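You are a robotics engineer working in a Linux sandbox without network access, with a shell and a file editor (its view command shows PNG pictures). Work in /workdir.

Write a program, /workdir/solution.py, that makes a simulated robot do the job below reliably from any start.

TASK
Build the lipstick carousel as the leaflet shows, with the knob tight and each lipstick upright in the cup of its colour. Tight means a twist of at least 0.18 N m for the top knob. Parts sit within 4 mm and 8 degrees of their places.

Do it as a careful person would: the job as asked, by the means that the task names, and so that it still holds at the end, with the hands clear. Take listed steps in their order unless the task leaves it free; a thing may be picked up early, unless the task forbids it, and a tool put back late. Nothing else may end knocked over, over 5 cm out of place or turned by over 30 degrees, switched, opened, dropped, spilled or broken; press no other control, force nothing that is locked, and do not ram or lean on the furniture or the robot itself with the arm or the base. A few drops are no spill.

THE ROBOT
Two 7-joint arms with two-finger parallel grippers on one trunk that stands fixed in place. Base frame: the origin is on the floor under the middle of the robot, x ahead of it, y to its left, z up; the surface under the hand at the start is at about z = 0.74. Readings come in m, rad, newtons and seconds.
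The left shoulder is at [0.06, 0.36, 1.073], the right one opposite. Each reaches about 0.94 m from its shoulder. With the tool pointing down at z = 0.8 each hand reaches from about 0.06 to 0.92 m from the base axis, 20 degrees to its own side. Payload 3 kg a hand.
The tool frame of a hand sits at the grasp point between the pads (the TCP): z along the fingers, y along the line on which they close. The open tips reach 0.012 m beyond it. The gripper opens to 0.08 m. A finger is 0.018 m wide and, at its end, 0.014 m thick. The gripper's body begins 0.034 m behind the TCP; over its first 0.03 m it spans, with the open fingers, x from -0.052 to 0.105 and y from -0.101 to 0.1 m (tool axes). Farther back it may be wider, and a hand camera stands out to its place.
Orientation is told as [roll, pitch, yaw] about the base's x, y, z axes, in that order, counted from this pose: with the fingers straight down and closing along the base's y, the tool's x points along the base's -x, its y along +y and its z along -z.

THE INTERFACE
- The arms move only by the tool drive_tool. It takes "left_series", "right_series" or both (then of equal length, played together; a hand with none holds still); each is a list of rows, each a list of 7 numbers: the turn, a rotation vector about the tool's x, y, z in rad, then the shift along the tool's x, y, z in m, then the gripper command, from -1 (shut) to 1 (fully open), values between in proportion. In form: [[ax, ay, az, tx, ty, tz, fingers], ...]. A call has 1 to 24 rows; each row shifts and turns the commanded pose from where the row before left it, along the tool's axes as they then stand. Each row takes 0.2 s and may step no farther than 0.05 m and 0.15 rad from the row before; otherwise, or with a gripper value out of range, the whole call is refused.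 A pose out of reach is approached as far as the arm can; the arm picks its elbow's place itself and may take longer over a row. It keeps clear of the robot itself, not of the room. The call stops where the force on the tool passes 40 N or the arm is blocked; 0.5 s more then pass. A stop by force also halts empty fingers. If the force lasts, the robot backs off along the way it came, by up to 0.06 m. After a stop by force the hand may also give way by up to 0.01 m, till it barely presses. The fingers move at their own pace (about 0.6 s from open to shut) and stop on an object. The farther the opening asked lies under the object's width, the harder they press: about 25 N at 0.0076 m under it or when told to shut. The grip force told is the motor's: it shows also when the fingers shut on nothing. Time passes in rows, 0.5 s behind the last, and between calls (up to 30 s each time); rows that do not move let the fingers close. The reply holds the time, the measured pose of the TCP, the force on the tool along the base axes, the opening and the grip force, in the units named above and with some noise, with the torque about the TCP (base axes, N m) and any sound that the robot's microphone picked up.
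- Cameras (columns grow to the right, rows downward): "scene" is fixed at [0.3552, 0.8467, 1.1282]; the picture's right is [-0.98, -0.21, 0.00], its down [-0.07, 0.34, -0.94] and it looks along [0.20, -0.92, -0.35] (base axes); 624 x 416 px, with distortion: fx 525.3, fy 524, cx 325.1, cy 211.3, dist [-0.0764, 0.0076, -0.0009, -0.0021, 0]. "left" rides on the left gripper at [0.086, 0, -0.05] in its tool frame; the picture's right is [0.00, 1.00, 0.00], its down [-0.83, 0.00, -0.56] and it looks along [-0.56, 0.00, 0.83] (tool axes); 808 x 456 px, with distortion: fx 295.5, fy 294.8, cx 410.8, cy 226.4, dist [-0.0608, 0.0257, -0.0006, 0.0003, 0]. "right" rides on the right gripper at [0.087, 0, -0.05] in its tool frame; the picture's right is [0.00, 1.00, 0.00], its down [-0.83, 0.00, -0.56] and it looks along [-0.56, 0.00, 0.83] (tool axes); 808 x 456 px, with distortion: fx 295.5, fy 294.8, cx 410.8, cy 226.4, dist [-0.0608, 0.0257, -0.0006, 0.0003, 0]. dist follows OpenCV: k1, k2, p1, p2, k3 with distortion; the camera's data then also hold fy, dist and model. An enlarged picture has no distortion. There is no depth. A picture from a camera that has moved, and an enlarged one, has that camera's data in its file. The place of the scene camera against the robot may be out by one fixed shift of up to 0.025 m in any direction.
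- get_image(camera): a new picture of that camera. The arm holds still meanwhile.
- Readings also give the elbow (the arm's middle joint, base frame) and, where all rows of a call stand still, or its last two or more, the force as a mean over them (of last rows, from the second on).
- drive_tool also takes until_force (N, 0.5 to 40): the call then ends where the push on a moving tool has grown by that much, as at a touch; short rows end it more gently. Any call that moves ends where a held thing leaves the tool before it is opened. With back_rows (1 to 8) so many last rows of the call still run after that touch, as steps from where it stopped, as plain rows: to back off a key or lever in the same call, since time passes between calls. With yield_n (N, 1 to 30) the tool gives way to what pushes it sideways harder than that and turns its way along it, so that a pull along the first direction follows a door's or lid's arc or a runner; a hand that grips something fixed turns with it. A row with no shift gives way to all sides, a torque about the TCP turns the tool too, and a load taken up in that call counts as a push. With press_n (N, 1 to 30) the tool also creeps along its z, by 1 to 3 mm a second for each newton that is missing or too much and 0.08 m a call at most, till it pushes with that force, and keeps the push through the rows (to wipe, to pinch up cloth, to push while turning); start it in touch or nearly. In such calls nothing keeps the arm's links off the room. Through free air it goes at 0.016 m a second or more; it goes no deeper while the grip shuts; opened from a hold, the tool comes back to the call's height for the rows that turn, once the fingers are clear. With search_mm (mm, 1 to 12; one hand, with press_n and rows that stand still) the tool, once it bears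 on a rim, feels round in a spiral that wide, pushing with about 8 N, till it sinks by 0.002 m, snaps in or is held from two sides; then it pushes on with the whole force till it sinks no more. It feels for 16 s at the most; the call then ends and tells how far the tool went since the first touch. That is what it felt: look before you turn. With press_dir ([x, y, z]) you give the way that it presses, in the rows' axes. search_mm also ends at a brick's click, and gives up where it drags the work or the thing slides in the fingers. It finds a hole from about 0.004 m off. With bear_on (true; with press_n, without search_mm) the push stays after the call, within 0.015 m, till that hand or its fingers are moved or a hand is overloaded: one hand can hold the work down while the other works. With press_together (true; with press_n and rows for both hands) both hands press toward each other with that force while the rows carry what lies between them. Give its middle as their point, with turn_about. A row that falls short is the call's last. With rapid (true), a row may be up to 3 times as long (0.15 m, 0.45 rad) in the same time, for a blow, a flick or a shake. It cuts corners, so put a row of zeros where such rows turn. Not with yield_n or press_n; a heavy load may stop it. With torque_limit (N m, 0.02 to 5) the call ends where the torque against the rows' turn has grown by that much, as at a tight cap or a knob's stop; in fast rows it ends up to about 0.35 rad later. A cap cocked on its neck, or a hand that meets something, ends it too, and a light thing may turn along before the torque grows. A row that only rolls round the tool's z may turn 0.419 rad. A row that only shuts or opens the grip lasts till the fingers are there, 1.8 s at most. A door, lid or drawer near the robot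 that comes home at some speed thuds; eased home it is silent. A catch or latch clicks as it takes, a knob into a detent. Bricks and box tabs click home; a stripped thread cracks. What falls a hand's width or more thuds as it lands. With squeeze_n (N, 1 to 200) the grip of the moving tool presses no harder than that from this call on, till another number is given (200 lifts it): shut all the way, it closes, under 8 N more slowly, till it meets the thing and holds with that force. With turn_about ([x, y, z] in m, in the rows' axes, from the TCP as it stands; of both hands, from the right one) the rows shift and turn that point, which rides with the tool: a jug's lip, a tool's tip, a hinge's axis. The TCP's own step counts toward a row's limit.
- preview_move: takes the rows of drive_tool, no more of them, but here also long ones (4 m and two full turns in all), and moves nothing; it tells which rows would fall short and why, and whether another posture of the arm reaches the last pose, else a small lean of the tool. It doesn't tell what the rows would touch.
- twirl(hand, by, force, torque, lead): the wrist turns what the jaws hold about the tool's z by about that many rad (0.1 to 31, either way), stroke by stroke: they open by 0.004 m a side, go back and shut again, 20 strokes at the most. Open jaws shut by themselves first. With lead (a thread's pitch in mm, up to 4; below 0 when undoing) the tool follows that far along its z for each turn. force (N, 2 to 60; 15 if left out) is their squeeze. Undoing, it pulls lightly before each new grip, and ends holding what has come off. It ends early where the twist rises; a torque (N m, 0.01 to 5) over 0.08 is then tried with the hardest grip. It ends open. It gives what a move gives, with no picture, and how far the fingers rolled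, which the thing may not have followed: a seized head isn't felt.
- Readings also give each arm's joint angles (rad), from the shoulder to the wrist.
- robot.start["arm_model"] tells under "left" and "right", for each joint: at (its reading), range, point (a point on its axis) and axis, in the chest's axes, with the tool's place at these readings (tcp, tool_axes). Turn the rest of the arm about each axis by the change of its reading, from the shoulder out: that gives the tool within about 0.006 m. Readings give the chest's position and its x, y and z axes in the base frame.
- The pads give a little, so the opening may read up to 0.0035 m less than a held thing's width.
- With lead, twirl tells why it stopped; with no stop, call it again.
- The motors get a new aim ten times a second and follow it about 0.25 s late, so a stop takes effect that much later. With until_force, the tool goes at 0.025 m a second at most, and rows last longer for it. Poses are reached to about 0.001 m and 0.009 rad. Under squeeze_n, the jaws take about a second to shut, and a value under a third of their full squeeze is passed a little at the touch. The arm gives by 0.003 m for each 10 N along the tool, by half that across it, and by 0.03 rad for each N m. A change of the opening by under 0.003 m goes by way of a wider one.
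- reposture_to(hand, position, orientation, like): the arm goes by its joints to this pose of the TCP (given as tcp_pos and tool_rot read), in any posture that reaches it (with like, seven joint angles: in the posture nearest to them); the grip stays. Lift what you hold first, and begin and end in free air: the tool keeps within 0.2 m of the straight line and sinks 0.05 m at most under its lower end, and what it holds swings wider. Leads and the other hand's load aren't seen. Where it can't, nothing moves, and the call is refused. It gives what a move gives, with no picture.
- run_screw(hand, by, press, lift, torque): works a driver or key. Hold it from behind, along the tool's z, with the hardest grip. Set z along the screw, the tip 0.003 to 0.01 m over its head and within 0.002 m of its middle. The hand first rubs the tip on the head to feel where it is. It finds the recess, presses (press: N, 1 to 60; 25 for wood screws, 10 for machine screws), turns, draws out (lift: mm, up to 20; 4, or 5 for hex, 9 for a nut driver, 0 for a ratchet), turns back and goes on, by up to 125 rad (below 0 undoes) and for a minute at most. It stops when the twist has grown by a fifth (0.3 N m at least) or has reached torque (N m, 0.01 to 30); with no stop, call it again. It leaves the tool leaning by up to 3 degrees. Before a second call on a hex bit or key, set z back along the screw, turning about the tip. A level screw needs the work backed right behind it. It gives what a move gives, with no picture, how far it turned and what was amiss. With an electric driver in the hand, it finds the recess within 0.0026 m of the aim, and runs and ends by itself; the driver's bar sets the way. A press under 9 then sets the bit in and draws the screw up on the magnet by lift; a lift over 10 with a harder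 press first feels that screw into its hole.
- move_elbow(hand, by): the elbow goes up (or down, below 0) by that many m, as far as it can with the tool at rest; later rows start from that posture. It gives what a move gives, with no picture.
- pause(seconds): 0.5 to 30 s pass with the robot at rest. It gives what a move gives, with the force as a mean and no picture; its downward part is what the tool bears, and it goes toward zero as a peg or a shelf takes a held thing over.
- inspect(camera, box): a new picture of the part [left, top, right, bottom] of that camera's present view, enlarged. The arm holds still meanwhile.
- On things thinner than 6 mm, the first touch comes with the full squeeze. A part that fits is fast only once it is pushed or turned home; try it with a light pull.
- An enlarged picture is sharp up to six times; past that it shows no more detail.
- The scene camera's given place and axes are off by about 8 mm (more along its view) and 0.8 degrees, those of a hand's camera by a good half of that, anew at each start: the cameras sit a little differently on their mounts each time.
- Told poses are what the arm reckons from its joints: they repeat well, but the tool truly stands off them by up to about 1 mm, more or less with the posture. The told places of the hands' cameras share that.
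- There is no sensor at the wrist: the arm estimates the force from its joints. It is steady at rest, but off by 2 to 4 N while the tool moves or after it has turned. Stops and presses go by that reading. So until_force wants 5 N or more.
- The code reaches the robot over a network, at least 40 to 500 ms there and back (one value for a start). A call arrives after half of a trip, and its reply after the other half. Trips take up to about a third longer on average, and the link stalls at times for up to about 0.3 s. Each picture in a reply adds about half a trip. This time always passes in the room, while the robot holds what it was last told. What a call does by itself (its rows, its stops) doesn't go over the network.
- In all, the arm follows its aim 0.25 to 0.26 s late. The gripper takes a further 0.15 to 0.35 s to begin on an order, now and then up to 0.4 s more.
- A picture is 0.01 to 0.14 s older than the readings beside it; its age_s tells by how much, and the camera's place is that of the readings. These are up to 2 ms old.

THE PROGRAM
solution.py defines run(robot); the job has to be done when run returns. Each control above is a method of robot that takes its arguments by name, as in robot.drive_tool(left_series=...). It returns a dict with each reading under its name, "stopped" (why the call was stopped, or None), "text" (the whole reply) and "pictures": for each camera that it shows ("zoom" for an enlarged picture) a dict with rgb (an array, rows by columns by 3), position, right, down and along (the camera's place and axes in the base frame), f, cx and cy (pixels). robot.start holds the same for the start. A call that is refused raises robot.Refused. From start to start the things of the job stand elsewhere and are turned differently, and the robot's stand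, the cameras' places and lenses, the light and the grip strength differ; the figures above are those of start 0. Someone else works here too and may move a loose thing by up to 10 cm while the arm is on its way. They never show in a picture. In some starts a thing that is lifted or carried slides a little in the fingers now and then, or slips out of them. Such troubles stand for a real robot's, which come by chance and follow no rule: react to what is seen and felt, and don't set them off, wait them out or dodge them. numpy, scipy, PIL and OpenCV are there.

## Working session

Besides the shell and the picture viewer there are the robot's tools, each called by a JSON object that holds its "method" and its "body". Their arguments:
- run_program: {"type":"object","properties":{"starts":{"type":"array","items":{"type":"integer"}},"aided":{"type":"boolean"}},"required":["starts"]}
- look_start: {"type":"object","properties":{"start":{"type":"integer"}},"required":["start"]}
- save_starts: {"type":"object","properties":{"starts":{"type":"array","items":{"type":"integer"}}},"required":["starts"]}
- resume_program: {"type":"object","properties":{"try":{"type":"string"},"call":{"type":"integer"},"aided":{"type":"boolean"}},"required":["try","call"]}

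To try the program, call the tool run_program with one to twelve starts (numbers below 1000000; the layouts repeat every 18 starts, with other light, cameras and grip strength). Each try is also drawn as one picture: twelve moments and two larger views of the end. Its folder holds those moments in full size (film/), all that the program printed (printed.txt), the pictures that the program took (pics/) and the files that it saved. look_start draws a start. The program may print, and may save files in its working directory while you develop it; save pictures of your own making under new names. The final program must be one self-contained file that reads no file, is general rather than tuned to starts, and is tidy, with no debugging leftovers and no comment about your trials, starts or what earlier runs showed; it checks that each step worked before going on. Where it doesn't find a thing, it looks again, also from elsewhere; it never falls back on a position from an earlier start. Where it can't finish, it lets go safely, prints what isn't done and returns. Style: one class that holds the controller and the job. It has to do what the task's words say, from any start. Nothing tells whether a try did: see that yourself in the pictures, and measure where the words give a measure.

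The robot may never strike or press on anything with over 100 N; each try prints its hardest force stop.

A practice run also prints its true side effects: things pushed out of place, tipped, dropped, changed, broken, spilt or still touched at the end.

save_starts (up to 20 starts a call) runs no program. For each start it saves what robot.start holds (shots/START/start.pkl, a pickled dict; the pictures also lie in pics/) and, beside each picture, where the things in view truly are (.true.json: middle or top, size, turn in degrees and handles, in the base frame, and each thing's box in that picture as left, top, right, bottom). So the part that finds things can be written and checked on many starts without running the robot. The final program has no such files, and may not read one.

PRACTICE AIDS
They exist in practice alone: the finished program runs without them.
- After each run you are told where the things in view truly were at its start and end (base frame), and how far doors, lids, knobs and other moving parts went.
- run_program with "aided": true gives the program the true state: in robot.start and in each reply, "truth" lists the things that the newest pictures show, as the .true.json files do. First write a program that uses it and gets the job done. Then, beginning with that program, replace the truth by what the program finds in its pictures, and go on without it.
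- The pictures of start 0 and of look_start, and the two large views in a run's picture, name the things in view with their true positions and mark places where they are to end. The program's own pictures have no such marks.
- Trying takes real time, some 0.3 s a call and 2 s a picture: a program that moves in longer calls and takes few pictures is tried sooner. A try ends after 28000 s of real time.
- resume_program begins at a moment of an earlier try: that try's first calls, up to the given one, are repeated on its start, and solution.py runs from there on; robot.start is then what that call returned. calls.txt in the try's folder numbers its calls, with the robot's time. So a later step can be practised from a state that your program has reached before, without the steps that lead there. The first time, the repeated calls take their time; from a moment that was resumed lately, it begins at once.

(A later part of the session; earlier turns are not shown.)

```bash
cd /workdir && sed -n 1,360p src/40_job.py
```

```text
def within_reach(arm, tool):
    """The pose, shifted to or from the shoulder where the arm could not stretch or fold so far."""
    inward, stretch = (arm.shoulder - tool[:3, 3]) * (1, 1, 0), posture(arm, tool)[0]
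    return pose(inward / norm(inward) * (stretch - np.clip(stretch, FOLDED, STRETCHED))) @ tool


def rows_for(path, opening):
    steps = [inv(before) @ after for before, after in pairwise(path)]
    fingers = np.clip(opening / 0.04 - 1, -1, 1)
    return np.round([[*turn_of(step), *step[:3, 3], fingers] for step in steps], 6).tolist()


def leg(arm, start, goal, pace):
    """Poses for the rows of a straight move that begins and ends gently."""
    marks = [between(arm, start, goal, share) for share in np.linspace(0, 1, 13)]
    steps = [inv(before) @ after for before, after in pairwise(marks)]
    rows = 12 * max(max(norm(step[:3, 3]) / pace, norm(turn_of(step)) / 0.14) for step in steps)
    speeds = [0.5, *[1] * int(np.ceil(rows - 1.2)), 0.55, 0.15]
    return [between(arm, start, goal, share) for share in np.cumsum(speeds) / sum(speeds)]


def viewpoint(spot, distance, yaw, slant):
    """The tool's pose from which its camera looks at a spot, slanted from the vertical."""
    camera = pose(spot, yaw * UP) @ pose(turn=(0, -slant, 0)) @ DOWN @ spin(TURN / 4)
    return camera @ pose(-distance * UP) @ inv(CAMERA_MOUNT)


# ------------------------------------------------------------------------------ the job

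# The left hand's first views, mirrored for the right one: x, y, distance, yaw, slant.
SURVEY = [(0.74, 0.36, 0.38, 0, 0.45), (0.6, 0.27, 0.42, -1.5, 0.6), (0.72, 0, 0.44, -0.4, 0.7),
          (0.48, 0.02, 0.36, -0.2, 0.35), (0.58, 0.22, 0.4, 1.2, 0.5), (0.46, 0.36, 0.36, 0, 0.3)]
NOOKS = [(0.86, 0.38), (0.86, -0.38), (0.7, 0), (0.52, 0.38), (0.52, -0.38), (0.4, 0)]
CALIBRATION = [0.004, 0.004, 0.008, 0.008, 0.008, 0.008, MM, MM, MM]
BRISK, GENTLE = 0.045, 0.003  # m for each row
STROKE = 1.9  # rad that the hand turns the knob, either side of the wrist's middle
PITCH, KNOB_HOME = 1.25 * MM, 154.4 * MM
TIGHT = 0.25  # N m; leaves a margin over 0.18 for the error of the reading


class CarouselBuilder:
    """Controls both arms and builds the carousel. A step that fails raises RuntimeError."""

    def __init__(self, robot):
        self.robot, self.readings = robot, robot.start
        self.arms = [self.new_arm("left", 1), self.new_arm("right", -1)]
        self.things = [Record(name=name, shape=MODELS[name], pose=None, failed_grips=[])
                       for name in [*MODELS, "bearing", *["divider"] * 3]]
        self.leaflet, self.base, self.large, self.small = self.named("leaflet", "base", "turntable")
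        self.places = self.list_places()
        self.clutter = None  # map of the edges on the table
        self.step = None  # the transfer that is under way
        self.last_seen = []  # spots where things were lost from sight
        self.knob_twist = 0

    def new_arm(self, name, side):
        picture = self.robot.start["pictures"][name]
        arm = Record(name=name, side=side, shoulder=np.array([0.06, 0.36 * side, 1.073]),
                     lens=lens_of(picture), frame=np.array(picture["rgb"].shape[1::-1]),
                     mount_error=np.eye(4), shift=np.zeros(3), bias=np.zeros(6),
                     rest=pose((0.35, 0.52 * side, 1.06)) @ DOWN, opening=0.08, load=None, hold=None)
        self.match_readings(arm, picture)
        return arm

    def list_places(self):
        """The leaflet's steps. Seats are a part's possible poses on its carrier; it goes in by
        depth, and may be let go and slide the last stretch where the post keeps the hand off.
        """
        def place(name, carrier, seat, turns, depth, slide=0):
            return Record(name=name, carrier=carrier, depth=depth * MM, slide=slide * MM, thing=None,
                          seats=[seat @ spin(k * TURN / turns) for k in range(turns)])

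        def on_post(name, height, turns=72):
            return place(name, self.base, raised(spin(TURN / 8), height * MM), turns,
                         164 - height, max(130 - height, 0))

        return [on_post("bearing", 16.8), on_post("large turntable", 25.8, 4),
                *(place("divider", self.large, spin(k * TURN / 4) @ pose((0.047, 0, 0.004)), 2, 42)
                  for k in range(4)),
                on_post("sleeve", 71.8), on_post("bearing", 93.8),
                on_post("small turntable", 102.8, 4), on_post("washer", 146.4),
                on_post("knob", 161),
                *(place(shade + " lipstick", self.small, pose(cup_place(shade) * MM), 72, 20)
                  for shade in SHADES)]

    def named(self, *words):
        return [thing for thing in self.things if thing.name.endswith(words)]

    def standing(self):
        """The things whose poses are known, other than those in the hands."""
        return [thing for thing in self.things if thing.pose is not None
                and not among(thing, [arm.load for arm in self.arms])]

    def loose(self):
        """The parts that have not been put on the carousel."""
        return [thing for thing in self.named(*GRIPS)
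                if not among(thing, [place.thing for place in self.places])]

    def decks(self):
        """The base and the turntables that are on it."""
        return [deck for deck in (self.base, self.large, self.small)
                if not among(deck, self.loose())]

    def other(self, arm):
        return self.arms[arm is self.arms[0]]

    # Moving the arms

    def tool(self, arm):
        told = pose(self.readings[arm.name + "_tcp_pos"],
                    Rotation.from_euler("xyz", self.readings[arm.name + "_tool_rot"]).as_rotvec())
        return pose(arm.shift) @ nudged(told @ DOWN, arm.bias)

    def match_readings(self, arm, picture):
        """Makes the readings of the tool's pose agree with the place told for its camera."""
        LOG('bias', arm.name, (told_camera(picture) @ inv(CAMERA_MOUNT) - pose(-arm.shift) @ self.tool(arm))[:3, 3] * 1000, turn_of(told_camera(picture) @ inv(CAMERA_MOUNT) @ inv(self.tool(arm))) * 1000)  #dev
        arm.bias = np.zeros(6)
        read, told = self.tool(arm), pose(arm.shift) @ told_camera(picture) @ inv(CAMERA_MOUNT)
        arm.bias = np.r_[(told - read)[:3, 3], turn_of(told @ inv(read))]

    def width(self, arm):
        return self.readings[arm.name + "_grip_width"]

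    def drive(self, arm, path, **options):
        """Takes the tool through a pose for each row; returns why it was stopped, if it was."""
        rows = rows_for([self.tool(arm), *path], arm.opening)
        for first in range(0, len(rows), 24):
            self.readings = self.robot.drive_tool(**{arm.name + "_series": rows[first:first + 24]},
                                                  **options)
            if arm.load is not None:
                self.check_load(arm)
            if self.readings["stopped"]:
                break
        return self.readings["stopped"]

    def centre_load(self, arm):
        """Shut fingers have their load midway between them."""
        held = inv(self.tool(arm)) @ arm.load.pose
        held[1, 3] -= carried(held, self.step.grip.tips * UP)[1]
        arm.hold, arm.load.pose = inv(held), self.tool(arm) @ held

    def check_load(self, arm):
        thing = arm.load
        thing.pose = self.tool(arm) @ inv(arm.hold)
        width = self.step.grip.width
        if not max(width - 4.5 * MM, 0.4 * MM) < self.width(arm) < width + 2 * MM:
            arm.load = None
            self.set_fingers(arm, self.width(arm) + 0.01)
            raise RuntimeError(f"the {thing.name} does not sit in the fingers")

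    def set_fingers(self, arm, opening):
        arm.opening = opening
        self.drive(arm, [self.tool(arm)] * 2)

    def glide(self, arm, *corners, pace=BRISK):
        """Moves through free air, straight from one pose to the next."""
        corners = [within_reach(arm, corner) for corner in corners]
        path = [within_reach(arm, frame) for start, goal in pairwise([self.tool(arm), *corners])
                if norm(goal - start) > 1e-4 for frame in leg(arm, start, goal, pace)]
        stopped = self.drive(arm, path + [corners[-1]])
        if stopped:
            raise RuntimeError(f"the {arm.name} arm was stopped: {stopped}")

    def settle(self, arm, goal, tolerance=1.2 * MM):
        """Moves to a pose near by and works off what the joints' friction leaves undone."""
        for _ in range(4):
            self.glide(arm, goal, pace=0.02)
            error = inv(goal) @ self.tool(arm)
            LOG('  settle', error[:3, 3] * 1000, turn_of(error) * 1000)  #dev
            if max(norm(error[:3, 3] * (1, 1, 0.3)), norm(turn_of(error)) / 15) < tolerance:
                return
        if norm(error[:3, 3]) > 3 * MM:
            raise RuntimeError(f"the {arm.name} arm does not reach its pose")

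    def lower(self, arm, goal):
        """Goes down until the tool touches; returns how far it stays above the goal."""
        self.drive(arm, leg(arm, self.tool(arm), goal, GENTLE), until_force=7)
        LOG('  lower', (self.tool(arm) - goal)[:3, 3] * 1000, self.readings['stopped'], self.readings[arm.name + '_force'])  #dev
        return (self.tool(arm) - goal)[2, 3]

    def raise_elbow(self, arm):
        """Brings the elbow back up where turns of the wrist have swung it aside."""
        across = wrist_frame(arm, self.tool(arm)[:3, 3], -UP)[:3, 1]
        if abs((self.readings[arm.name + "_elbow"] - arm.shoulder) @ across) > 0.12:
            LOG('  elbow', self.readings[arm.name + "_elbow"], self.readings[arm.name + '_joint angles'])  #dev
            self.readings = self.robot.move_elbow(hand=arm.name, by=0.15)
            LOG('  elbow', self.readings[arm.name + "_elbow"], self.readings[arm.name + '_joint angles'])  #dev

    def travel(self, arm, goal, stay_high=False):
        """Moves over everything that stands on the table, and then down to a pose."""
        self.raise_elbow(arm)
        start, goal, other = self.tool(arm), within_reach(arm, goal), self.other(arm)
        way = [between(arm, start, goal, share) for share in np.linspace(0, 1, 25)]
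        if min(norm((frame - self.tool(other))[:2, 3]) for frame in way[12:]) < 0.29:
            self.glide(other, other.rest)
        heights = relief(self.standing(), wide=True).clip(TABLE + 0.075)
        load = [] if arm.load is None else [carried(inv(arm.hold), arm.load.shape.cloud)]
        top = 0.025 + max(frame[2, 3] + intrusion(heights, arm, frame, self.width(arm), load=load)
                          for frame in way)
        corners = [raised(frame, max(top - frame[2, 3], 0)) for frame in (start, goal)]
        self.glide(arm, *corners, *[goal] * (not stay_high))

    def stand_by(self, arm):
        """Brings a hand to where it is clear of the work and its camera sees the carousel."""
        spot = self.base.pose[:3, 3] * (1, 1, 0) + (max(0.4 - self.base.pose[0, 3], 0), 0, 1.03)
        goal = pose(spot, -arm.side * TURN / 4 * UP) @ pose((-0.38, 0, 0), (0, -0.26, 0)) @ DOWN
        if norm((goal - self.tool(arm))[:3, 3]) > 0.02:
            arm.opening = 0.08
            self.travel(arm, goal, stay_high=True)

    # Looking

    def look(self, arm, spot=None, radius=None):
        """A new view from a hand's camera, enlarged to a radius about a spot if one is given."""
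        if spot is None:
            picture = self.robot.get_image(camera=arm.name)["pictures"][arm.name]
        else:
            ray = arm.lens @ carried(inv(self.tool(arm) @ CAMERA_MOUNT @ arm.mount_error), spot)
            half = arm.frame * np.clip(radius * arm.lens[1, 1] / ray[2] / arm.frame[1], 1 / 12, 0.5)
            middle = np.clip(ray[:2] / ray[2], half, arm.frame - half)
            limits = [round(limit) for limit in (*(middle - half), *(middle + half))]
            picture = self.robot.inspect(camera=arm.name, box=limits)["pictures"]["zoom"]
        self.match_readings(arm, picture)
        screens = [Record(shape=gripper(round(self.width(hand) / MM)), pose=self.tool(hand))
                   for hand in self.arms]
        screens += [Record(shape=hand.load.shape, pose=hand.load.pose)
                    for hand in self.arms if hand.load is not None]
        return TAG(make_view(picture, arm, screens), picture)  #dev
        return make_view(picture, arm, screens)

    def survey(self):
        """Looks over the table, calibrates the cameras on the large parts and finds the rest."""
        views = []
        for arm in self.arms:
            other = self.other(arm)
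            self.glide(other, other.rest)
            for x, y, distance, yaw, slant in SURVEY:
                self.glide(arm, viewpoint((x, y * arm.side, TABLE), distance, yaw * arm.side, slant))
                views.append(self.look(arm))
            arm.table_tone = table_tone(views[-len(SURVEY):])
        search(self.named("base", "turntable"), views, [], spread=0.015, least=0.05)
        self.calibrate(views, 0.015)
        for thing in self.things:
            thing.pose = None
        search([self.leaflet], views, [], spread=0.05, least=0.3)
        self.search_missing(views, WORK_AREA, fallen=False)
        if self.leaflet.pose is None or self.base.pose is None:
            raise RuntimeError("the leaflet or the base is not to be seen")
        self.calibrate(views, 0.004)
        self.clutter = abs(evidence_maps(views, self.standing(), WORK_AREA)(TABLE + 0.006, None))
        for thing in self.things:  #dev
            SHOW('survey', thing, views, self)  #dev
        LOG('arms', [(a.mount_error[:3, 3] * 1000, turn_of(a.mount_error) * 1000, a.shift * 1000) for a in self.arms])  #dev

    def calibrate(self, views, spread):
        if self.base.pose is not None:
            self.base.pose[2, 3] = TABLE
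        groups = [([thing], table_slack(thing, rise=(0.3 if thing is self.base else 3) * MM))
                  for thing in self.standing()]
        fit(groups, views, self.standing(), spread, [(arm, CALIBRATION) for arm in self.arms])

    def search_missing(self, views, area, fallen):
        SNAP('search_missing', self, views, area)  #dev
        for words in (("base", "turntable"), ("divider", "lipstick"),
                      ("bearing", "sleeve", "washer", "knob")):
            missing = [thing for thing in self.named(*words) if thing.pose is None]
            if missing:
                search(missing, views, self.standing(), area, fallen=fallen)

    def look_around(self, spot):
        """Views of a spot from three sides, and the area that they cover."""
        arm, views = self.arms[int(spot[1] < 0)], []
        arm.opening = 0.08
        for yaw in np.arctan2(spot[1] - arm.shoulder[1], spot[0]) + np.array([-0.9, 0, 0.9]):
            self.travel(arm, viewpoint(spot, 0.35, yaw, 0.6), stay_high=True)
            views.append(self.look(arm))
        return views, np.add.outer(spot[:2], (-0.22, 0.22))

    def lose(self, thing):
        if thing.pose is not None:
            self.last_seen.append(thing.pose[:2, 3])
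        thing.pose = None

    def find_missing(self):
        """Looks where things were last seen, and then all over, until every one is found."""
        nooks = list(NOOKS)
        for _ in range(2 * len(NOOKS)):
            missing = [thing.name for thing in self.things if thing.pose is None]
            if not missing or not self.last_seen + nooks:
                break
            views, area = self.look_around((*(self.last_seen or nooks).pop(0), TABLE))
            for thing in self.loose():
                if thing.pose is not None:
                    seen = match(thing, views, self.standing())
                    if seen.shown > 1 and seen.score < 0.15:
                        SHOW('gone', thing, views, self)  #dev
                        self.lose(thing)
            sought = [thing for thing in self.things if thing.pose is None]  #dev
            self.search_missing(views, area, fallen=True)
            for thing in sought:  #dev
                SHOW('found', thing, views, self)  #dev
        self.last_seen = []
        if missing:
            raise RuntimeError("not to be seen: " + ", ".join(missing))

    def find_carousel(self):
        """Finds the carousel anew by its uppermost deck; returns the views of it."""
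        top = self.decks()[-1]
        views, area = self.look_around(top.pose[:3, 3])
        found = Record(name=top.name, pose=None)
        search([found], views, [self.leaflet], area, least=0.3, level=top.pose[2, 3])
        if found.pose is not None:
            LOG('carousel moved', (found.pose - top.pose)[:3, 3] * 1000)  #dev
            top.pose = found.pose
            self.base.pose[:2, 3] = found.pose[:2, 3]
        for deck in reversed(self.decks()):
            self.track(views[0].arm, views, deck)
        return views

    def watch(self, arm, spot):
        """The other hand's view of a spot on the carousel."""
        return self.look(self.other(arm), spot - 0.22 * (spot[2] - TABLE) * UP, 0.095)

    def track(self, arm, views, carrier):
        """Follows the carousel, which slides and turns freely, and the hand's load, which may
        have slid and swung in the fingers. The last view's camera may be out by a little.
        """
        SNAP('track', self, arm, views, carrier)  #dev
        self.base.pose[2, 3] = TABLE
        self.reseat(self.places)
        decks = self.decks()
        groups = [(decks, [1.5 * MM, 1.5 * MM, MM, 0, 0, 0]),
                  *(([deck], [0.3 * MM] * 3 + [0, 0, 0.05]) for deck in decks[1:])]
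        views[-1].arm = Record(**vars(views[-1].arm))
        cameras = [(views[-1].arm, [0] * 6 + [1.5 * MM] * 3)]
        fit(groups, views, self.standing(), 0.006, cameras)
        if carrier.shape.period:
            turn_to_fit(carrier, views)
            self.reseat(self.places)
        if arm.load is not None:
            self.centre_load(arm)
            before = arm.load.pose  #dev
            axes = self.tool(arm)[:3, :3]
            slack = [0.004, MM, 0.004, 0.01, 0.06, 0.02 * bool(arm.load.shape.period)]
            groups.append(([arm.load], block_diag(axes, axes) * slack))
        fit(groups, views, self.standing(), 0.006, cameras)
        self.reseat([place for place in self.places if place.carrier is not self.base])
        for thing in decks:  #dev
            SHOW('  track', thing, views, self)  #dev
        LOG('  watcher', (views[-1].arm.shift - self.arms[views[-1].arm.side < 0].shift) * 1000)  #dev
        if match(decks[-1], views, self.standing()).score < 0.25:
            raise RuntimeError("the carousel is not where it was")
        if arm.load is not None:
            LOG('  in hand', axes.T @ (arm.load.pose - before)[:3, 3] * 1000, axes.T @ turn_of(arm.load.pose @ inv(before)) * 1000)  #dev
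            SHOW('  load', arm.load, views, self)  #dev
            if match(arm.load, views, self.standing()).score < 0.25:
                raise RuntimeError(f"the {arm.load.name} is not seen in the fingers")
            arm.hold = inv(arm.load.pose) @ self.tool(arm)

    def reseat(self, places):
```

```bash
cd /workdir && sed -n 360,700p src/40_job.py
```

```text
    def reseat(self, places):
        """Lets the parts in these places follow their carriers; a turntable keeps its turn."""
        for place in places:
            if place.thing is not None:
                seat = place.carrier.pose @ place.seats[0]
                if place.name.endswith("turntable"):
                    seat = pose(seat[:3, 3], yaw_of(place.thing.pose) * UP)
                place.thing.pose = seat

    def confirm(self, thing, place, seat, views):
        """Notes a thing as being in its place if the views bear that out, and else as lost."""
        last, thing.pose = thing.pose, place.carrier.pose @ seat
        lean = 0.003 if place.carrier is self.base else 0.03
        slack = [MM, MM, 0.003, lean, lean, 0.1 * bool(thing.shape.period)]
        fit([([thing], slack)], views, self.standing(), 0.004)
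        error = inv(place.carrier.pose @ seat) @ thing.pose
        LOG('  seat', error[:3, 3] * 1000, turn_of(error) * 1000)  #dev
        SHOW('  seat', thing, views, self)  #dev
        place.thing = thing
        if (match(thing, views, self.standing()).score < 0.3 or norm(error[:3, 3]) > 0.003
                or lean_of(error) > 0.12):
            place.thing, thing.pose = None, last
            self.lose(thing)

    # Planning

    def reach_cost(self, arm, goal):
        """Infinite where the robot says that the arm cannot come down to a pose, else 0."""
        start, above = self.tool(arm), raised(goal, 0.1)
        path = [within_reach(arm, between(arm, start, above, share)) for share in spaced(0, 1, 0.1)]
        rows = rows_for([start, *path, goal], arm.opening)
        preview = self.robot.preview_move(**{arm.name + "_series": rows})
        return np.inf if "short" in preview["text"] else 0

    def plan_transfer(self, thing, places, others):
        """Chooses the arm, the grip, the place and the pose in it for a thing."""
        heights, grip = relief([other for other in others if other is not thing]), grip_on(thing)
        floor = carried(thing.pose, thing.shape.cloud)[:, 2].min() + 1.5 * MM
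        setting_costs = {}

        def setting(arm, hold, place, seat, previewed):
            tool = place.carrier.pose @ seat @ hold
            # With its camera on its own side, a hand leaves the other hand a second view.
            yield 0.4 * abs(wrapped(yaw_of(tool) - 2.2 * arm.side))
            yield strain(arm, tool)
            fall = fall_height(heights, arm, tool, grip)
            yield (np.inf if fall > place.slide else 3 + 5 * fall if fall
                   else crowding(heights, arm, tool, release_opening(grip)))
            yield previewed and self.reach_cost(arm, raised(tool, fall))
            return dict(place=place, seat=seat)

        def best_setting(arm, hold, previewed):
            return cheapest(setting(arm, hold, place, seat, previewed)
                            for place in places for seat in place.seats)

        def option(arm, hold, opening, off, cost):
            yield cost
            tool = thing.pose @ hold @ off
            tool = raised(tool, max(floor - lowest_tip(tool), 0))
            yield 6 * max(arm.side * (places[0].carrier.pose - tool)[1, 3], 0) + strain(arm, tool)
            for cosines in ((tool * failed).sum(0) for failed in thing.failed_grips):
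                yield max(cosines[0], 0) ** 8 + 3 * cosines[1] ** 8
            kind = arm.name, *np.round(hold if thing.shape.period else hold[2], 3).flat
            if kind not in setting_costs:
                setting_costs[kind] = best_setting(arm, hold, False).cost
            yield setting_costs[kind]
            yield clutter_cost(self.clutter, tool, opening)
            yield crowding(heights, arm, tool, opening)
            yield self.reach_cost(arm, tool)
            best = best_setting(arm, hold, True)
            yield best.cost - setting_costs[kind]
            return dict(thing=thing, grip=grip, arm=arm, hold=hold, opening=opening,
                        approach=inv(thing.pose) @ tool, place=best.place, seat=best.seat)

        return cheapest(option(arm, hold, opening, off, cost + extra)
                        for arm, (cost, hold), (extra, opening, off)
                        in product(self.arms, holds(thing, grip), approaches(thing, grip)))

    def plan_aside(self, thing, obstacles=()):
        """A plan that stands a thing on a free spot. A squat one rights itself from a lean; one
        that cannot be stood up as it lies is first laid down another way round.
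        """
        others = [*self.standing(), *obstacles]
        place = Record(carrier=Record(pose=free_spot(thing, others, self.clutter)), slide=0)
        lean = 0.4 * (is_lying(thing) and is_squat(thing))
        rest = pose(thing.shape.radius * np.sin(lean) * UP, lean * np.cross(thing.pose[2, :3], UP))
        place.seats = [spin(angle) @ rest for angle in spaced(0, TURN, TURN / 72)]
        plan = self.plan_transfer(thing, [place], others)
        if plan.cost == np.inf and is_lying(thing):
            outward = np.copysign(TURN / 4, place.carrier.pose[1, 3])
            place.seats = [spin(outward + angle) @ lying_pose(thing.name) for angle in (-0.4, 0, 0.4)]
            plan = self.plan_transfer(thing, [place], others)
        return plan

    def plan_step(self, name):
        """A plan that puts a part of this name in its place, or else clears the way for that."""
        places = [place for place in self.places if place.name == name and place.thing is None]
        parts = [thing for thing in self.loose() if thing.name == name]
        nearest = sorted(self.loose(), key=lambda other: norm((other.pose - parts[0].pose)[:2, 3]))
        direct = (self.plan_transfer(part, places if name == "divider" else places[:1], self.standing())
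                  for part in parts if not is_lying(part))
        for plan in chain(direct, map(self.plan_aside, nearest[:4])):
            if plan.cost < np.inf:
                return plan
        raise RuntimeError(f"there is no way to grip the {name}")

    # The steps

    def pick(self, plan):
        arm, thing, views = plan.arm, plan.thing, []
        arm.opening = plan.opening
        slack = np.diag(table_slack(thing, 0.003, MM))
        if plan.grip.offset:  # a divider, seen edge-on, shows little of its length and height
            slack[:3, :3] = thing.pose[:3, :3] * (0.4, 3, 0.4) * MM
        above = (carried(thing.pose, thing.shape.cloud)[:, 2].max() + 0.008
                 - lowest_tip(thing.pose @ plan.approach))
        for move, height in ((self.travel, above + 0.08), (self.settle, above)):
            move(arm, raised(thing.pose @ plan.approach, height))
            views.append(self.look(arm, carried(thing.pose, thing.shape.middle),
                                   thing.shape.size + 0.012))
            fit([([thing], slack)], views, self.standing(), 0.006)
            SHOW('  pick', thing, views, self)  #dev
            if match(thing, views[-1:], self.standing()).score < 0.3:
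                raise RuntimeError(f"the {thing.name} is not where it was")
        plan.origin = thing.pose
        thing.failed_grips.append(thing.pose @ plan.approach)
        self.settle(arm, raised(thing.pose @ plan.approach, above - 0.004))
        leeway = np.clip(above / 5, 2.5 * MM, 4.5 * MM)
        if self.lower(arm, thing.pose @ plan.approach) > leeway:
            raise RuntimeError(f"the fingers do not get down beside the {thing.name}")
        self.set_fingers(arm, 0)
        LOG('  held', (inv(self.tool(arm)) @ thing.pose)[:3, 3] * 1000, self.width(arm), self.readings[arm.name + '_grip_force'], self.readings[arm.name + '_force'])  #dev
        arm.load = thing
        self.centre_load(arm)
        self.check_load(arm)
        thing.failed_grips.pop()
        self.glide(arm, raised(self.tool(arm), 0.03), pace=0.01)

    def insert(self, plan):
        """Lines the load up over its place and lowers it as far as the hand can follow."""
        arm, thing, place = plan.arm, plan.thing, plan.place

        def seated(height=0.0):
            return raised(place.carrier.pose @ plan.seat @ arm.hold, height)

        self.travel(arm, seated(place.depth + 0.018))
        self.stand_by(self.other(arm))
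        for attempt in range(7):
            mouth = carried(place.carrier.pose @ plan.seat, place.depth * UP)
            views = [self.look(arm, thing.pose[:3, 3], thing.shape.size + 0.035),
                     self.watch(arm, mouth)]
            self.track(arm, views, place.carrier)
            error = inv(self.tool(arm)) @ seated(place.depth + 0.018)
            LOG('  error', error[:3, 3] * 1000, turn_of(error) * 1000)  #dev
            if norm(error[:3, 3]) < 0.005 and norm(turn_of(error)) < 0.07:
                aside = pose(carried(spin(2.1 * attempt), (MM * (attempt > 1), 0, 0)))
                fall = fall_height(relief(self.standing()), arm, seated(), plan.grip)
                self.settle(arm, aside @ seated(place.depth + 0.003), 0.5 * MM)
                leeway = np.clip(place.depth / 3, 2 * MM, 6 * MM)
                if self.lower(arm, aside @ seated(min(fall, place.slide))) < leeway:
                    return
            self.glide(arm, seated(place.depth + 0.018), pace=0.01)
        raise RuntimeError(f"the {thing.name} does not go into its place")

    def release(self, arm):
        arm.load = None
        self.set_fingers(arm, release_opening(self.step.grip))

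    def set_down(self, arm, goal):
        """Lowers the load on to the table or a tray, with the tool at about this pose."""
        self.travel(arm, raised(goal, 0.03))
        self.settle(arm, raised(goal, 0.025))
        self.lower(arm, raised(goal, -0.003))
        self.release(arm)
        self.glide(arm, raised(self.tool(arm), 0.08), pace=0.025)

    def advance_slots(self, arm):
        """Pushes the divider between the open fingers a quarter round, for the next slot."""
        post, start = pose(self.base.pose[:3, 3]), self.tool(arm)
        turns = [post @ spin(-arm.side * TURN / 8 * (1 - np.cos(phase))) @ inv(post)
                 for phase in np.linspace(0, np.pi, 21)[1:]]
        stopped = self.drive(arm, [turn @ start for turn in turns])
        LOG('  swing', stopped, self.readings[arm.name + '_force'])  #dev
        self.large.pose = self.large.pose @ spin(yaw_of(self.tool(arm) @ inv(start)))
        self.reseat(self.places)

    def check_seat(self, step):
        """Lifts the open hand and makes sure that the thing has stayed in its place."""
        arm, thing, place = step.arm, step.thing, step.place
        thing.pose = place.carrier.pose @ step.seat
        self.glide(arm, raised(self.tool(arm), 0.08), pace=0.025)
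        middle = carried(thing.pose, thing.shape.middle)
        views = [self.look(arm, middle, thing.shape.size + 0.035), self.watch(arm, middle)]
        self.track(arm, views, place.carrier)
        self.confirm(thing, place, step.seat, views)
        if place.thing is None:
            raise RuntimeError(f"the {thing.name} is not seen in its place")

    def transfer(self, plan):
        LOG('==', plan.thing.name, self.readings['t'], plan.arm.name, round(plan.cost, 1), plan.opening, posture(plan.arm, T := plan.thing.pose @ plan.approach), np.degrees([lean_of(T @ DOWN), np.arcsin(T[2, 1]), yaw_of(T @ DOWN)]), '' if among(plan.place, self.places) else ('ASIDE', plan.place.carrier.pose[:3, 3], lean_of(plan.seat)))  #dev
        arm, place, self.step = plan.arm, plan.place, plan
        self.stand_by(self.other(arm))
        self.pick(plan)
        if among(place, self.places):
            self.insert(plan)
            self.release(arm)
            if sum(thing.name == "divider" == place.name for thing in self.loose()) > 1:
                self.advance_slots(arm)
            self.check_seat(plan)
        else:
            self.set_down(arm, place.carrier.pose @ plan.seat @ plan.hold)
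            plan.thing.failed_grips = []
            self.lose(plan.thing)
        self.step = None
        self.find_missing()

    def roll(self, arm, steps, **options):
        start = self.tool(arm)
        return self.drive(arm, [start @ spin(angle) for angle in np.cumsum(steps)], **options)

    def turn_knob(self, arm, steps):
        """One stroke, pressing so that the base does not turn along. Returns its twist: the
        wrist's torque at the end, less what it reads once the fingers are open.
        """
        torque, limit = arm.name + "_wrist_torque", TIGHT + 0.1
        self.set_fingers(arm, 0)
        if abs(self.width(arm) - 2 * MODELS["knob"].radius) > 0.003:
            self.set_fingers(arm, 0.046)
            raise RuntimeError("the knob is not between the fingers")
        peak = self.readings[torque][2] + limit
        if not self.roll(arm, [0, 0, 0, *steps], press_n=14, torque_limit=limit):
            peak = self.readings[torque][2]
        LOG('  stroke', round(posture(arm, self.tool(arm))[1], 2), self.tool(arm)[:3, 3], self.width(arm), self.readings[arm.name + '_force'])  #dev
        self.set_fingers(arm, 0.046)
        return peak - self.readings[torque][2]

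    def tighten(self, place):
        """Runs the knob down its thread, then goes on gently until two strokes find it tight."""
        def grip(arm):
            axis = carried(self.base.pose, (KNOB_HOME + 0.018) * UP)
            return wrist_frame(arm, axis, -UP) @ spin(arm.side * TURN / 8 - STROKE)

        arm = min(self.arms, key=lambda arm: abs(posture(arm, grip(arm))[0] - 0.5))
        spot, twists = place.thing.pose[:3, 3], [0, 0]
        self.step = step = Record(arm=arm, thing=place.thing, place=place,
                                  seat=pose((spot - self.base.pose[:3, 3]) * UP))
        self.stand_by(self.other(arm))
        arm.opening = 0.046
        self.travel(arm, raised(grip(arm), 0.045))
        self.track(arm, [self.look(arm, spot - 0.03 * UP, 0.08), self.watch(arm, spot)], self.small)
        self.settle(arm, raised(grip(arm), 0.03))
        while twists[-1] < TIGHT or max(twists[:-1]) < TIGHT:
            if len(twists) > 35:
                raise RuntimeError("the knob does not get tight")
            self.settle(arm, grip(arm))
            gap = step.seat[2, 3] - KNOB_HOME
            twists.append(self.turn_knob(arm, [0.3] * 12 if gap > 0.6 * PITCH else [0.06] * 15))
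            turned = posture(arm, self.tool(arm))[1] + STROKE
            step.seat = raised(step.seat, -min(turned / TURN * PITCH, gap))
            count = int(turned / 0.3) + 3
            self.roll(arm, [-turned / count] * count)
            LOG('  twist', twists[-1], self.readings['t'], self.tool(arm)[2, 3], PEEK(self, self.other(arm)) if twists[-1] > 0.15 else '')  #dev
        self.check_seat(step)
        self.knob_twist, self.step, place.seats = twists[-1], None, [step.seat]

    def clear_corners(self):
        """Sets aside those parts that the turntables would keep the hands from later on."""
        turntables = [Record(shape=MODELS[place.name], pose=self.base.pose @ raised(seat, 0.022))
                      for place in self.places if place.name.endswith("turntable")
                      for seat in place.seats]
        for thing in self.loose():
            if norm((thing.pose - self.base.pose)[:2, 3]) < 0.2 and not thing.shape.period:
                later = self.plan_aside(thing, turntables).cost
                LOG('corner', thing.name, later)  #dev
                if later > 9 and (plan := self.plan_aside(thing)).cost < later - 2:
                    self.transfer(plan)

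    def follow_leaflet(self):
        if len(self.decks()) == 1:
            self.clear_corners()
        for place in self.places:
            for _ in range(8):
                if place.thing is None:
                    self.transfer(self.plan_step(place.name))
            if place.thing is None:
                raise RuntimeError(f"there is no way to put the {place.name} in its place")
            if place.name == "knob" and self.knob_twist < TIGHT:
                self.tighten(place)

    def check_work(self):
        views = self.find_carousel()
        for place in self.places[-len(SHADES):]:
            self.confirm(place.thing, place, place.seats[0], views)
        if self.loose():
            raise RuntimeError(f"the {self.loose()[0].name} is no longer seen in its cup")

    def free_hands(self):
        for arm in self.arms:
            if arm.load is not None:
                self.set_down(arm, self.step.origin @ arm.hold)
            elif self.tool(arm)[2, 3] < TABLE + 0.2:
                self.glide(arm, raised(self.tool(arm), 0.08), pace=0.025)

    def take_stock(self):
        """After a setback, finds out what has become of the carousel and of the last part."""
        self.free_hands()
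        views, step = self.find_carousel(), self.step
        if step is not None and among(step.place, self.places):
            self.confirm(step.thing, step.place, step.seat, views)
        elif step is not None:
            self.lose(step.thing)

    def build(self):
        setbacks = []
        while len(setbacks) < 16 and all(setbacks.count(setback) < 4 for setback in setbacks):
            try:
                if self.clutter is None:
                    self.survey()
                else:
                    self.take_stock()
                self.find_missing()
                self.follow_leaflet()
                self.check_work()
                break
            except (RuntimeError, self.robot.Refused) as setback:
                print("Setback:", setback)
                LOG('SETBACK', setback, [(self.width(a), self.tool(a)[:3, 3]) for a in self.arms], self.readings['t'])  #dev
                setbacks.append(str(setback))
        with suppress(RuntimeError, self.robot.Refused):
            self.free_hands()
            for arm in self.arms:
                self.travel(arm, arm.rest)
        undone = [place.name for place in self.places if place.thing is None]
        undone += ["tightening the knob"] * int(self.knob_twist < TIGHT)
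        print("Not done: " + ", ".join(undone) if undone else
              f"The carousel is built; the knob took a twist of {self.knob_twist:.2f} N m.")


def run(robot):
    robot = RECORD(robot)  #dev
    CarouselBuilder(robot).build()
```

```bash
cd /workdir && cat dev/devtools.py dev/fake.py dev/p5.py dev/util.py dev/lg.sh dev/ed.py dev/res.py; ls dev runs 2>/dev/null | head -120; ls
```

```text
import pickle as _pickle, time as _time
np.set_printoptions(suppress=True, precision=1, linewidth=250, legacy='1.25')
_D = Record(log=None, truth={}, calls=[], n=0, pic=-1, snaps=None)
def DEBUG(*a): pass
def _fmt(a):
    if isinstance(a, (float, np.floating)): return f'{a:.4g}'
    if isinstance(a, np.ndarray) and a.size and abs(a).max() < 1.3 and a.size == 3 and a[2] > 0.7 and a[0] > 0.2: return '[' + ' '.join(f'{x:.4f}' for x in a) + ']'
    if isinstance(a, (list, tuple)): return '(' + ' '.join(map(_fmt, a)) + ')'
    return str(a)
def LOG(*a):
    if _D.log is None: _D.log = open('log.txt', 'w')
    print(_D.n, *map(_fmt, a), file=_D.log, flush=True)
def _kind(n):
    n = n.replace('new ', '')
    return {'carousel base': 'base', 'black collar': 'washer', 'top knob': 'knob', 'thrust bearing': 'bearing', 'large pink turntable': 'large turntable', 'spacer sleeve': 'sleeve', 'small cream turntable': 'small turntable'}.get(n, n)
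def SHOW(tag, thing, views, job):
    if thing.pose is None: return LOG(tag, thing.name, 'MISSING')
    out = ' '.join('%.2f/%.2f/%.2f' % (m.edge, m.colour, m.shown) for m in [match(thing, v, job.standing()) for v in ([[v] for v in views] if len(views) < 5 else [views])])
    mid = carried(thing.pose, thing.shape.middle)
    c = [t for t in _D.truth if _kind(t['name']) == thing.name]
    if c:
        t = min(c, key=lambda t: norm(mid - t['centre']))
        out += f" err {(mid - t['centre']) * 1000} tilt {t.get('tilt')}" + (f" yaw {np.degrees(wrapped(yaw_of(thing.pose) - np.radians(t['yaw']), thing.shape.period)):.1f}" if thing.shape.period else '')
    LOG(tag, thing.name, thing.pose[:3, 3], f'{np.degrees(yaw_of(thing.pose)):.1f}' if thing.shape.period else '', f'lean {np.degrees(lean_of(thing.pose)):.0f}' if lean_of(thing.pose) > 0.03 else '', out)
class RECORD:
    def __init__(s, robot):
        s.robot, s.start, s.Refused = robot, robot.start, robot.Refused
        s.recent = []
    def __getattr__(s, name):
        def call(**args):
            r = getattr(s.robot, name)(**args); _D.n += 1
            if r.get('pictures'):
                _D.pic += 1
                s.recent = (s.recent if _D.n < 32 else s.recent[-1:]) + [r.get('truth') or []]
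                _D.truth = list({(t['name'], tuple(np.round(t['centre'], 1)) if 'divider' not in t['name'] else tuple(t['centre'])): t for l in s.recent for t in l}.values())
            extra = [l for l in r['text'].split('\n') if l and not l.startswith(('every row', 'stops so far', 'left_', 'right_', 'chest', 't:', 'left joints', 'right joints'))]
            if extra and not r.get('pictures'): LOG('    TEXT', name, r.get('t'), ' | '.join(extra)[:400])
            return r
        return call
def PEEK(job, arm):
    if not _D.truth: return ''
    job.look(arm, job.base.pose[:3, 3] + 0.165 * UP, 0.02)
    return [(t['name'][:8], t['centre'], t['yaw']) for t in job.robot.recent[-1] if t['name'] in ('top knob', 'carousel base')]
def TAG(view, picture):
    view.source = _D.pic, {k: v for k, v in picture.items() if k != 'rgb'}
    return view
class _Snap(_pickle.Pickler):
    def persistent_id(s, o):
        if isinstance(o, RECORD): return ('robot',)
        if isinstance(o, np.ndarray) and o.size > 50000: return ('big',)
        if isinstance(o, Record) and hasattr(o, 'cloud'):
            for n, m in MODELS.items():
                if m is o: return ('model', n)
            return ('gripper', round(2000 * (abs(o.boxes[0, 1]) - o.boxes[0, 4])))
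def SNAP(name, job, *args):
    if _D.pic < 0: return
    if _D.snaps is None: _D.snaps = open('snaps.pkl', 'wb')
    _Snap(_D.snaps).dump((_D.n, name, _D.truth, (vars(job), *args))); _D.snaps.flush()
"kinematic stand-in that checks the program's flow; vision is stubbed with stored poses"
from util import *
det=pickle.load(open('my/det.pkl','rb'))
class Fake:
    replaying=True
    class Refused(Exception): pass
    def __init__(s):
        s.start=pickle.load(open('shots/0/start.pkl','rb')); s.r=dict(s.start); s.t=0; s.pics=0
        s.T={h:pose(s.r[h+'_tcp_pos'],Rotation.from_euler('xyz',s.r[h+'_tool_rot']).as_rotvec())@DOWN for h in('left','right')}
    def rep(s,**k):
        for h,T in s.T.items(): s.r[h+'_tcp_pos']=T[:3,3].tolist(); s.r[h+'_tool_rot']=Rotation.from_matrix((T@DOWN)[:3,:3]).as_euler('xyz').tolist()
        return {**s.r,'t':round(s.t,1),'text':'','pictures':{},'stopped':None,**k}
    def drive_tool(s,**k):
        json.dumps(k)
        for h in s.T:
            rows=k.get(h+'_series')
            if rows is None: continue
            assert 1<=len(rows)<=24,len(rows)
            for r in rows:
                roll=norm(r[:2])+norm(r[3:6])==0
                assert norm(r[:3])<=(0.419 if roll else 0.15) and norm(r[3:6])<=0.05 and abs(r[6])<=1,r
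                s.T[h]=s.T[h]@pose(r[3:6],r[:3]); s.t+=.2
            w=(r[6]+1)*.04
            if w==0 and s.r[h+'_grip_force']<5: s.r[h+'_grip_width']=grip_on(s.job.step.thing).width
            elif w: s.r[h+'_grip_width']=w
            s.r[h+'_grip_force']=25*(w==0)
        s.t+=.7; s.tw=0.3*('press_n' in k)
        return s.rep(left_wrist_torque=[0,0,s.tw],right_wrist_torque=[0,0,s.tw])
    def preview_move(s,**k):
        rows=np.array(list(k.values())[0]); assert len(rows)<=24 and norm(rows[:,:3],axis=1).sum()<12 and norm(rows[:,3:6],axis=1).sum()<4; s.t+=.3; return s.rep()
    def move_elbow(s,**k): return s.rep()
    def pause(s,seconds): s.t+=seconds; return s.rep(left_wrist_torque=[0,0,s.tw],right_wrist_torque=[0,0,s.tw])
    def pic(s,c):
        C=s.T[c]@CAMERA_MOUNT; s.pics+=1; return {**s.start['pictures'][c],'position':C[:3,3],'right':C[:3,0],'down':C[:3,1],'along':C[:3,2]}
    def get_image(s,camera): return s.rep(pictures={camera:s.pic(camera)})
    def inspect(s,camera,box): json.dumps(box); assert 0<=box[0]<box[2]<=808 and 0<=box[1]<box[3]<=456,box; return s.rep(pictures={'zoom':s.pic(camera)})
def one(f):
    robot=Fake(); robot.job=job=CarouselBuilder(robot); T=det[f][1]
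    P={id(t):(p if p is not None else pose((0.925,0.333,0.74))) for t,(n,p) in zip(job.things,T)}
    def search(wanted,*a,**k):
        for t in wanted:
            if id(t) in P: t.pose=P[id(t)].copy()
    lose=job.lose
    def lose2(t): P[id(t)]=raised(t.pose,.003); lose(t)
    job.lose=lose2
    arms,V,TR=load(f)
    for n in arms: vars(arms[n]).update(vars(det[f][0][n]))
    sol.evidence_maps=lambda v,o,a: evidence_maps(V,o,a)
    sol.search=search; sol.fit=sol.turn_to_fit=sol.SHOW=lambda *a,**k:None; sol.match=lambda *a:Record(score=1,shown=1,edge=1,colour=1)
    out=[]
    sol.LOG=lambda *a: out.append(' '.join(map(sol._fmt,a))) if a[0] in('==','SETBACK','corner') else None
    t0=time.time(); job.build(); print(f'--- layout {num(f)%18} t={robot.t:.0f} pics={robot.pics} cpu={time.time()-t0:.0f}\n'+'\n'.join(l for l in out if len(sys.argv)==2 or 'ASIDE' in l or l[0]=='c' and float(l.split()[-1])>6 or l[0]=='=' and float(l.split('t ')[-1].split()[0])>6 or 'SETB' in l),flush=True)
if __name__=='__main__':
    from multiprocessing import Pool
    Pool(2).map(one,[f for f in FILES if len(sys.argv)<2 or str(num(f)%18) in sys.argv],1)
from util import *
det=pickle.load(open('my/det.pkl','rb')); ims=[]
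for f in FILES:
    if num(f)%18 not in (0,2,11,15,1,4): continue
    arms,V,TR=load(f); A,T=det[f]
    for n in arms: vars(arms[n]).update(vars(A[n]))
    T=[Record(name=n,shape=MODELS[n],pose=p) for n,p in T]
    C=abs(evidence_maps(V,T,WORK_AREA)(0.746,None)); im=np.uint8(np.dstack([C.clip(0,1)]*3)*255).copy()
    px=lambda p: tuple(int(x) for x in (p[:2]-WORK_AREA[:,0])/GRID)
    for t in T[1:]: cv2.circle(im,px(t.pose[:3,3]),int(t.shape.radius/GRID),(0,255,0) if t.name!='base' else (0,128,255),1)
    for t in (T[7],T[-1]): cv2.circle(im,px(free_spot(t,T,C)[:3,3]),17,(255,0,0),3)
    ims.append(np.ascontiguousarray(im[30:-30,:330].transpose(1,0,2)))
mont(ims,'my/spots.png',3,False,0.8)
import os
os.environ['OMP_NUM_THREADS']=os.environ['OPENBLAS_NUM_THREADS']='1'
import sys,glob,pickle,time,json
sys.path.insert(0,'/workdir/dev'); os.chdir('/workdir')
from sol import *
import sol
from mont import mont
cv2.setNumThreads(1)
np.set_printoptions(suppress=True,precision=3,linewidth=220)
FILES=sorted(glob.glob('runs/01[012]*/D.pkl'),key=lambda f:int(f.split('start')[1].split('/')[0])%18)
def num(f): return int(f.split('start')[1].split('/')[0])
def new_arm(n): return Record(name=n,side=1 if n=='left' else -1,shoulder=np.array([.06,.36 if n=='left' else -.36,1.073]),shift=np.zeros(3),mount_error=np.eye(4),table_tone=np.zeros(3))
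def kind(n):
    n=n.replace('new ','')
    return {'carousel base':'base','black collar':'washer','top knob':'knob','thrust bearing':'bearing','large pink turntable':'large turntable','spacer sleeve':'sleeve','small cream turntable':'small turntable'}.get(n,n)
def load(f):
    D=pickle.load(open(f,'rb')); arms={n:new_arm(n) for n in ('left','right')}; V=[]; T={}
    for p in D:
        p['rgb']=cv2.imdecode(p['rgb'],1); v=make_view(p,arms[p['hand']],[Record(shape=gripper(round(p.get('width',0.08)/MM)),pose=told_camera(p)@inv(CAMERA_MOUNT))]); v.tag=p['tag']; V.append(v)
        for t in p.get('truth') or []: T[t['name'],tuple(np.round(t['centre'],2))]=t
    things=[Record(name=kind(t['name']),shape=MODELS[kind(t['name'])],pose=pose([*t['centre'][:2],t['foot_top_z'][0]],UP*np.radians(t['yaw']))) for t in T.values()]
    return arms,V,things
def draw(view,things,others=None,scale=1,crop=None,gain=1.3):
    im=cv2.resize(np.clip(view.rgb*gain,0,255).astype(np.uint8),None,fx=scale,fy=scale,interpolation=cv2.INTER_CUBIC)
    for t in things:
        X,n=outline(t,view,things if others is None else others)
        for u in (project(view,X)[0]+.5)*scale-.5:
            x,y=np.round(u).astype(int); im[y,x]=(0,255,255)
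            if view.lens[0,0]*scale>700: im[y:y+2,x:x+2]=(0,255,255)
    if crop is not None:
        u=((project(view,crop[0])[0]+.5)*scale-.5); im=cv2.getRectSubPix(im,(crop[1],crop[1]),(float(round(u[0]))+.5,float(round(u[1]))+.5))
    return im
def dims(pairs,name):
    "pairs: (thing, view, others); prints corrections of each ring and wall"
    rows=[]; keys={}
    def col(k): return keys.setdefault(k,len(keys))
    for t,v,O in pairs:
        if name not in t.name: continue
        s=edge_offsets(t,v,O,0.001)
        if s is None: continue
        L=carried(inv(t.pose),s.points)*1000; W=s.ways@t.pose[:3,:3]; E=t.shape.edges[:,:3]*1000; C=s.ways@camera_of(v)[:3,:2]
        for X,w,c2,o,n,wt in zip(L,W,C,s.offset*1000,s.noise*1000,s.weight):
            r={col(('t',id(t),k)):w[k] for k in range(3)}; r[col(('t',id(t),3))]=(X[0]*w[1]-X[1]*w[0])/50
            r.update({col(('v',id(t),id(v),k)):c2[k] for k in range(2)})
            d=norm(E-X,axis=1); edge=d.min()<1e-3; T=t.shape.edges[d.argmin(),3:]; c=np.zeros(2); tag=''
            if t.name=='small turntable':
                for sh in SHADES:
                    q=cup_place(sh)[:2]
                    if norm(X[:2]-q)<15 and (not edge or abs((X[:2]-q)@T[:2])<1e-3): c=q; tag='cup'; r[col(('pitch',0,0,'r'))]=w[:2]@q/norm(q)
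            rad=X[:2]-c; R=round(float(norm(rad)),2)
            if t.name=='divider':
                r[col(('y',round(abs(X[1]),2),0,'r'))]=w[1]*np.sign(X[1])
                if abs(T[2])>.5: r[col(('x',round(abs(X[0]),2),0,'r'))]=w[0]*np.sign(X[0])
            elif edge and abs(rad@T[:2])>1e-2:
                k=np.argmin(abs(X[:2])); key=('rib',round(abs(X[k]),2),round(X[2],2)); r[col(key+('r',))]=w[k]*np.sign(X[k]); r[col(key+('z',))]=w[2]
            elif edge:
                key=(tag+'ring',R,round(X[2],2)); r[col(key+('r',))]=w[:2]@rad/R; r[col(key+('z',))]=w[2]
            elif t.name=='knob' and X[2]>t.shape.tubes[0,5]*1000:
                z0=t.shape.tubes[0,5]*1000; q=X-[0,0,z0]; key=('dome',round(norm(q),1),z0); r[col(key+('r',))]=w@q/norm(q); r[col(key+('z',))]=w[2]
            else: r[col((tag+'wall',R,0,'r'))]=w[:2]@rad/R
            rows.append((r,o,n,wt))
    if not rows: return
    import scipy.sparse as sp
    A=sp.csr_matrix(([x for r in rows for x in r[0].values()],([i for i,r in enumerate(rows) for _ in r[0]],[k for r in rows for k in r[0]])))
    o,n,wt=np.array([r[1:] for r in rows]).T; x=np.zeros(len(keys))
    pr=np.diag([1/{'t':3,'v':.3}.get(k[0],.7)**2 for k in keys])
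    for tol in (1,.5,.3,0,0):
        w=.2*wt/n**2/(1+((o-A@x)/np.maximum(1.5*n,tol))**2); H=(A.T@sp.diags(w)@A).toarray()+pr; x=np.linalg.solve(H,A.T@(w*o))
    out=[]
    for k,i in sorted((k,i) for k,i in keys.items() if k[-1]=='r'):
        m=A[:,i].nonzero()[0]; j=keys.get(k[:3]+('z',)); res=(o-A@x)[m]
        out.append(f"{k[0]}({k[1]:g}>{k[1]+x[i]:.2f}"+(f",{k[2]:g}>{k[2]+x[j]:.2f}" if j else '')+f") w{wt[m].mean():.1f} e{np.average(abs(res),weights=w[m]+1e-9):.2f}")
    print(name,len(rows),'; '.join(out))
class _Un(pickle.Unpickler):
    def find_class(s,m,n): return getattr(sol,n) if n=='CarouselBuilder' else super().find_class(m,n)
    def persistent_load(s,k): return MODELS[k[1]] if k[0]=='model' else gripper(k[1]) if k[0]=='gripper' else None
def snaps(run,name=None,calls=None):
    "yields (call, name, job, args) with the views' pictures restored"
    pics=[p for p in sorted(glob.glob(f'runs/{run}/pics/*.png'),key=lambda p:int(p.split('/')[-1].split('_')[0])) if '/000_' not in p]
    f=open(f'runs/{run}/snaps.pkl','rb')
    while f.peek(1):
        n,nm,truth,args=_Un(f).load()
        if name not in(None,nm) or calls and n not in calls: continue
        for a in args:
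            for v in a if isinstance(a,list) else []:
                if hasattr(v,'source'):
                    w=make_view({**v.source[1],'rgb':cv2.imread(pics[v.source[0]])[...,::-1]},v.arm,v.screens); vars(v).update(vars(w)); v.file=pics[v.source[0]]
        job=CarouselBuilder.__new__(CarouselBuilder); vars(job).update(args[0])
        sol._D.truth=truth; sol._D.n=n; sol._D.log=sys.stdout
        yield n,nm,job,args[1:]
#!/bin/sh
# compact log view: dev/lg.sh RUN [extra exclusions]
grep -v -E "bias|settle|survey|watcher| track |${2:-zzzz}" /workdir/runs/$1/log.txt | sed 's/stopped in row/STOP/g; s/ (\(left\|right\) hand): the force on the tool changed by as much as was asked; the commanded pose now lies on the row.s line, as far along as the tool got/ force/; s/ (\(left\|right\) hand): the torque grew by the amount asked; the commanded pose is now the measured one/ torque/; s/TEXT drive_tool/T/; s/  */ /g' | cut -c1-230
class Edit:
    def __init__(s,p): s.p='/workdir/'+p; s.s=open(s.p).read()
    def __enter__(s): return s
    def __exit__(s,t,*a):
        if t is None: open(s.p,'w').write(s.s)
    def sub(s,a,b,n=1):
        assert s.s.count(a)>=1 and (n==0 or s.s.count(a)==n),(s.s.count(a),a)
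        s.s=s.s.replace(a,b)
    def between(s,a,b,new):
        i=s.s.index(a); j=s.s.index(b,i) if b else len(s.s); s.s=s.s[:i]+new+s.s[j:]
"python dev/res.py RUN CALL body.py -> solution.py that restores the job from the last snapshot <= CALL and runs body(job)"
import sys,subprocess
run,call,body=sys.argv[1:4]
subprocess.run('/workdir/build.sh')
open('/workdir/solution.py','a').write(f'''

class _Un(_pickle.Unpickler):
    def persistent_load(s,k): return MODELS[k[1]] if k[0]=='model' else gripper(k[1]) if k[0]=='gripper' else None
def run(robot):
    f=open('/workdir/runs/{run}/snaps.pkl','rb')
    while f.peek(1):
        item=_Un(f).load()
        if item[0]>{call}: break
        n,nm,truth,args=item
    job=CarouselBuilder.__new__(CarouselBuilder); vars(job).update(args[0])
    job.robot=RECORD(robot); job.readings=robot.start; job.clutter=np.zeros((660,430),np.float32)
    _D.truth=truth; _D.n={call}
    body(job)
'''+open(body).read())
dev:
c1.py
c2.py
c3.py
d1.py
d2.py
devtools.py
e1.py
ed.py
fake.py
lg.sh
lib0.py
lib1.py
mem.py
mont.py
mp.py
p1.py
p2.py
p3.py
p4.py
p5.py
res.py
sol.py
src_v1
src_v2
src_v3
survey_probe.py
t1.py
t2.py
t3.py
t4.py
truth.py
util.py
x1.py

runs:
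002_start0
003_start0
005_start0
006_start18
007_start18
008_start18
009_start18
010_start1005
010_start14
010_start16
010_start2
010_start4
010_start7
011_start108
011_start109
011_start110
011_start111
011_start112
011_start113
011_start114
011_start115
011_start116
011_start117
011_start118
011_start119
012_start114
012_start119
012_start120
012_start121
012_start124
012_start125
013_start10
013_start18
013_start4
014_start4
015_start4
016_start4
017_start4
018_start1
018_start10
018_start12
018_start13
018_start2
018_start3
018_start6
018_start7
018_start8
018_start9
019_start37
019_start42
019_start43
019_start44
019_start45
019_start46
019_start48
019_start49
019_start50
019_start51
019_start52
020_start48
021_start51
022_start51
build.sh
dev
log.txt
my
pics
runs
shots
solution.py
src
start0
```

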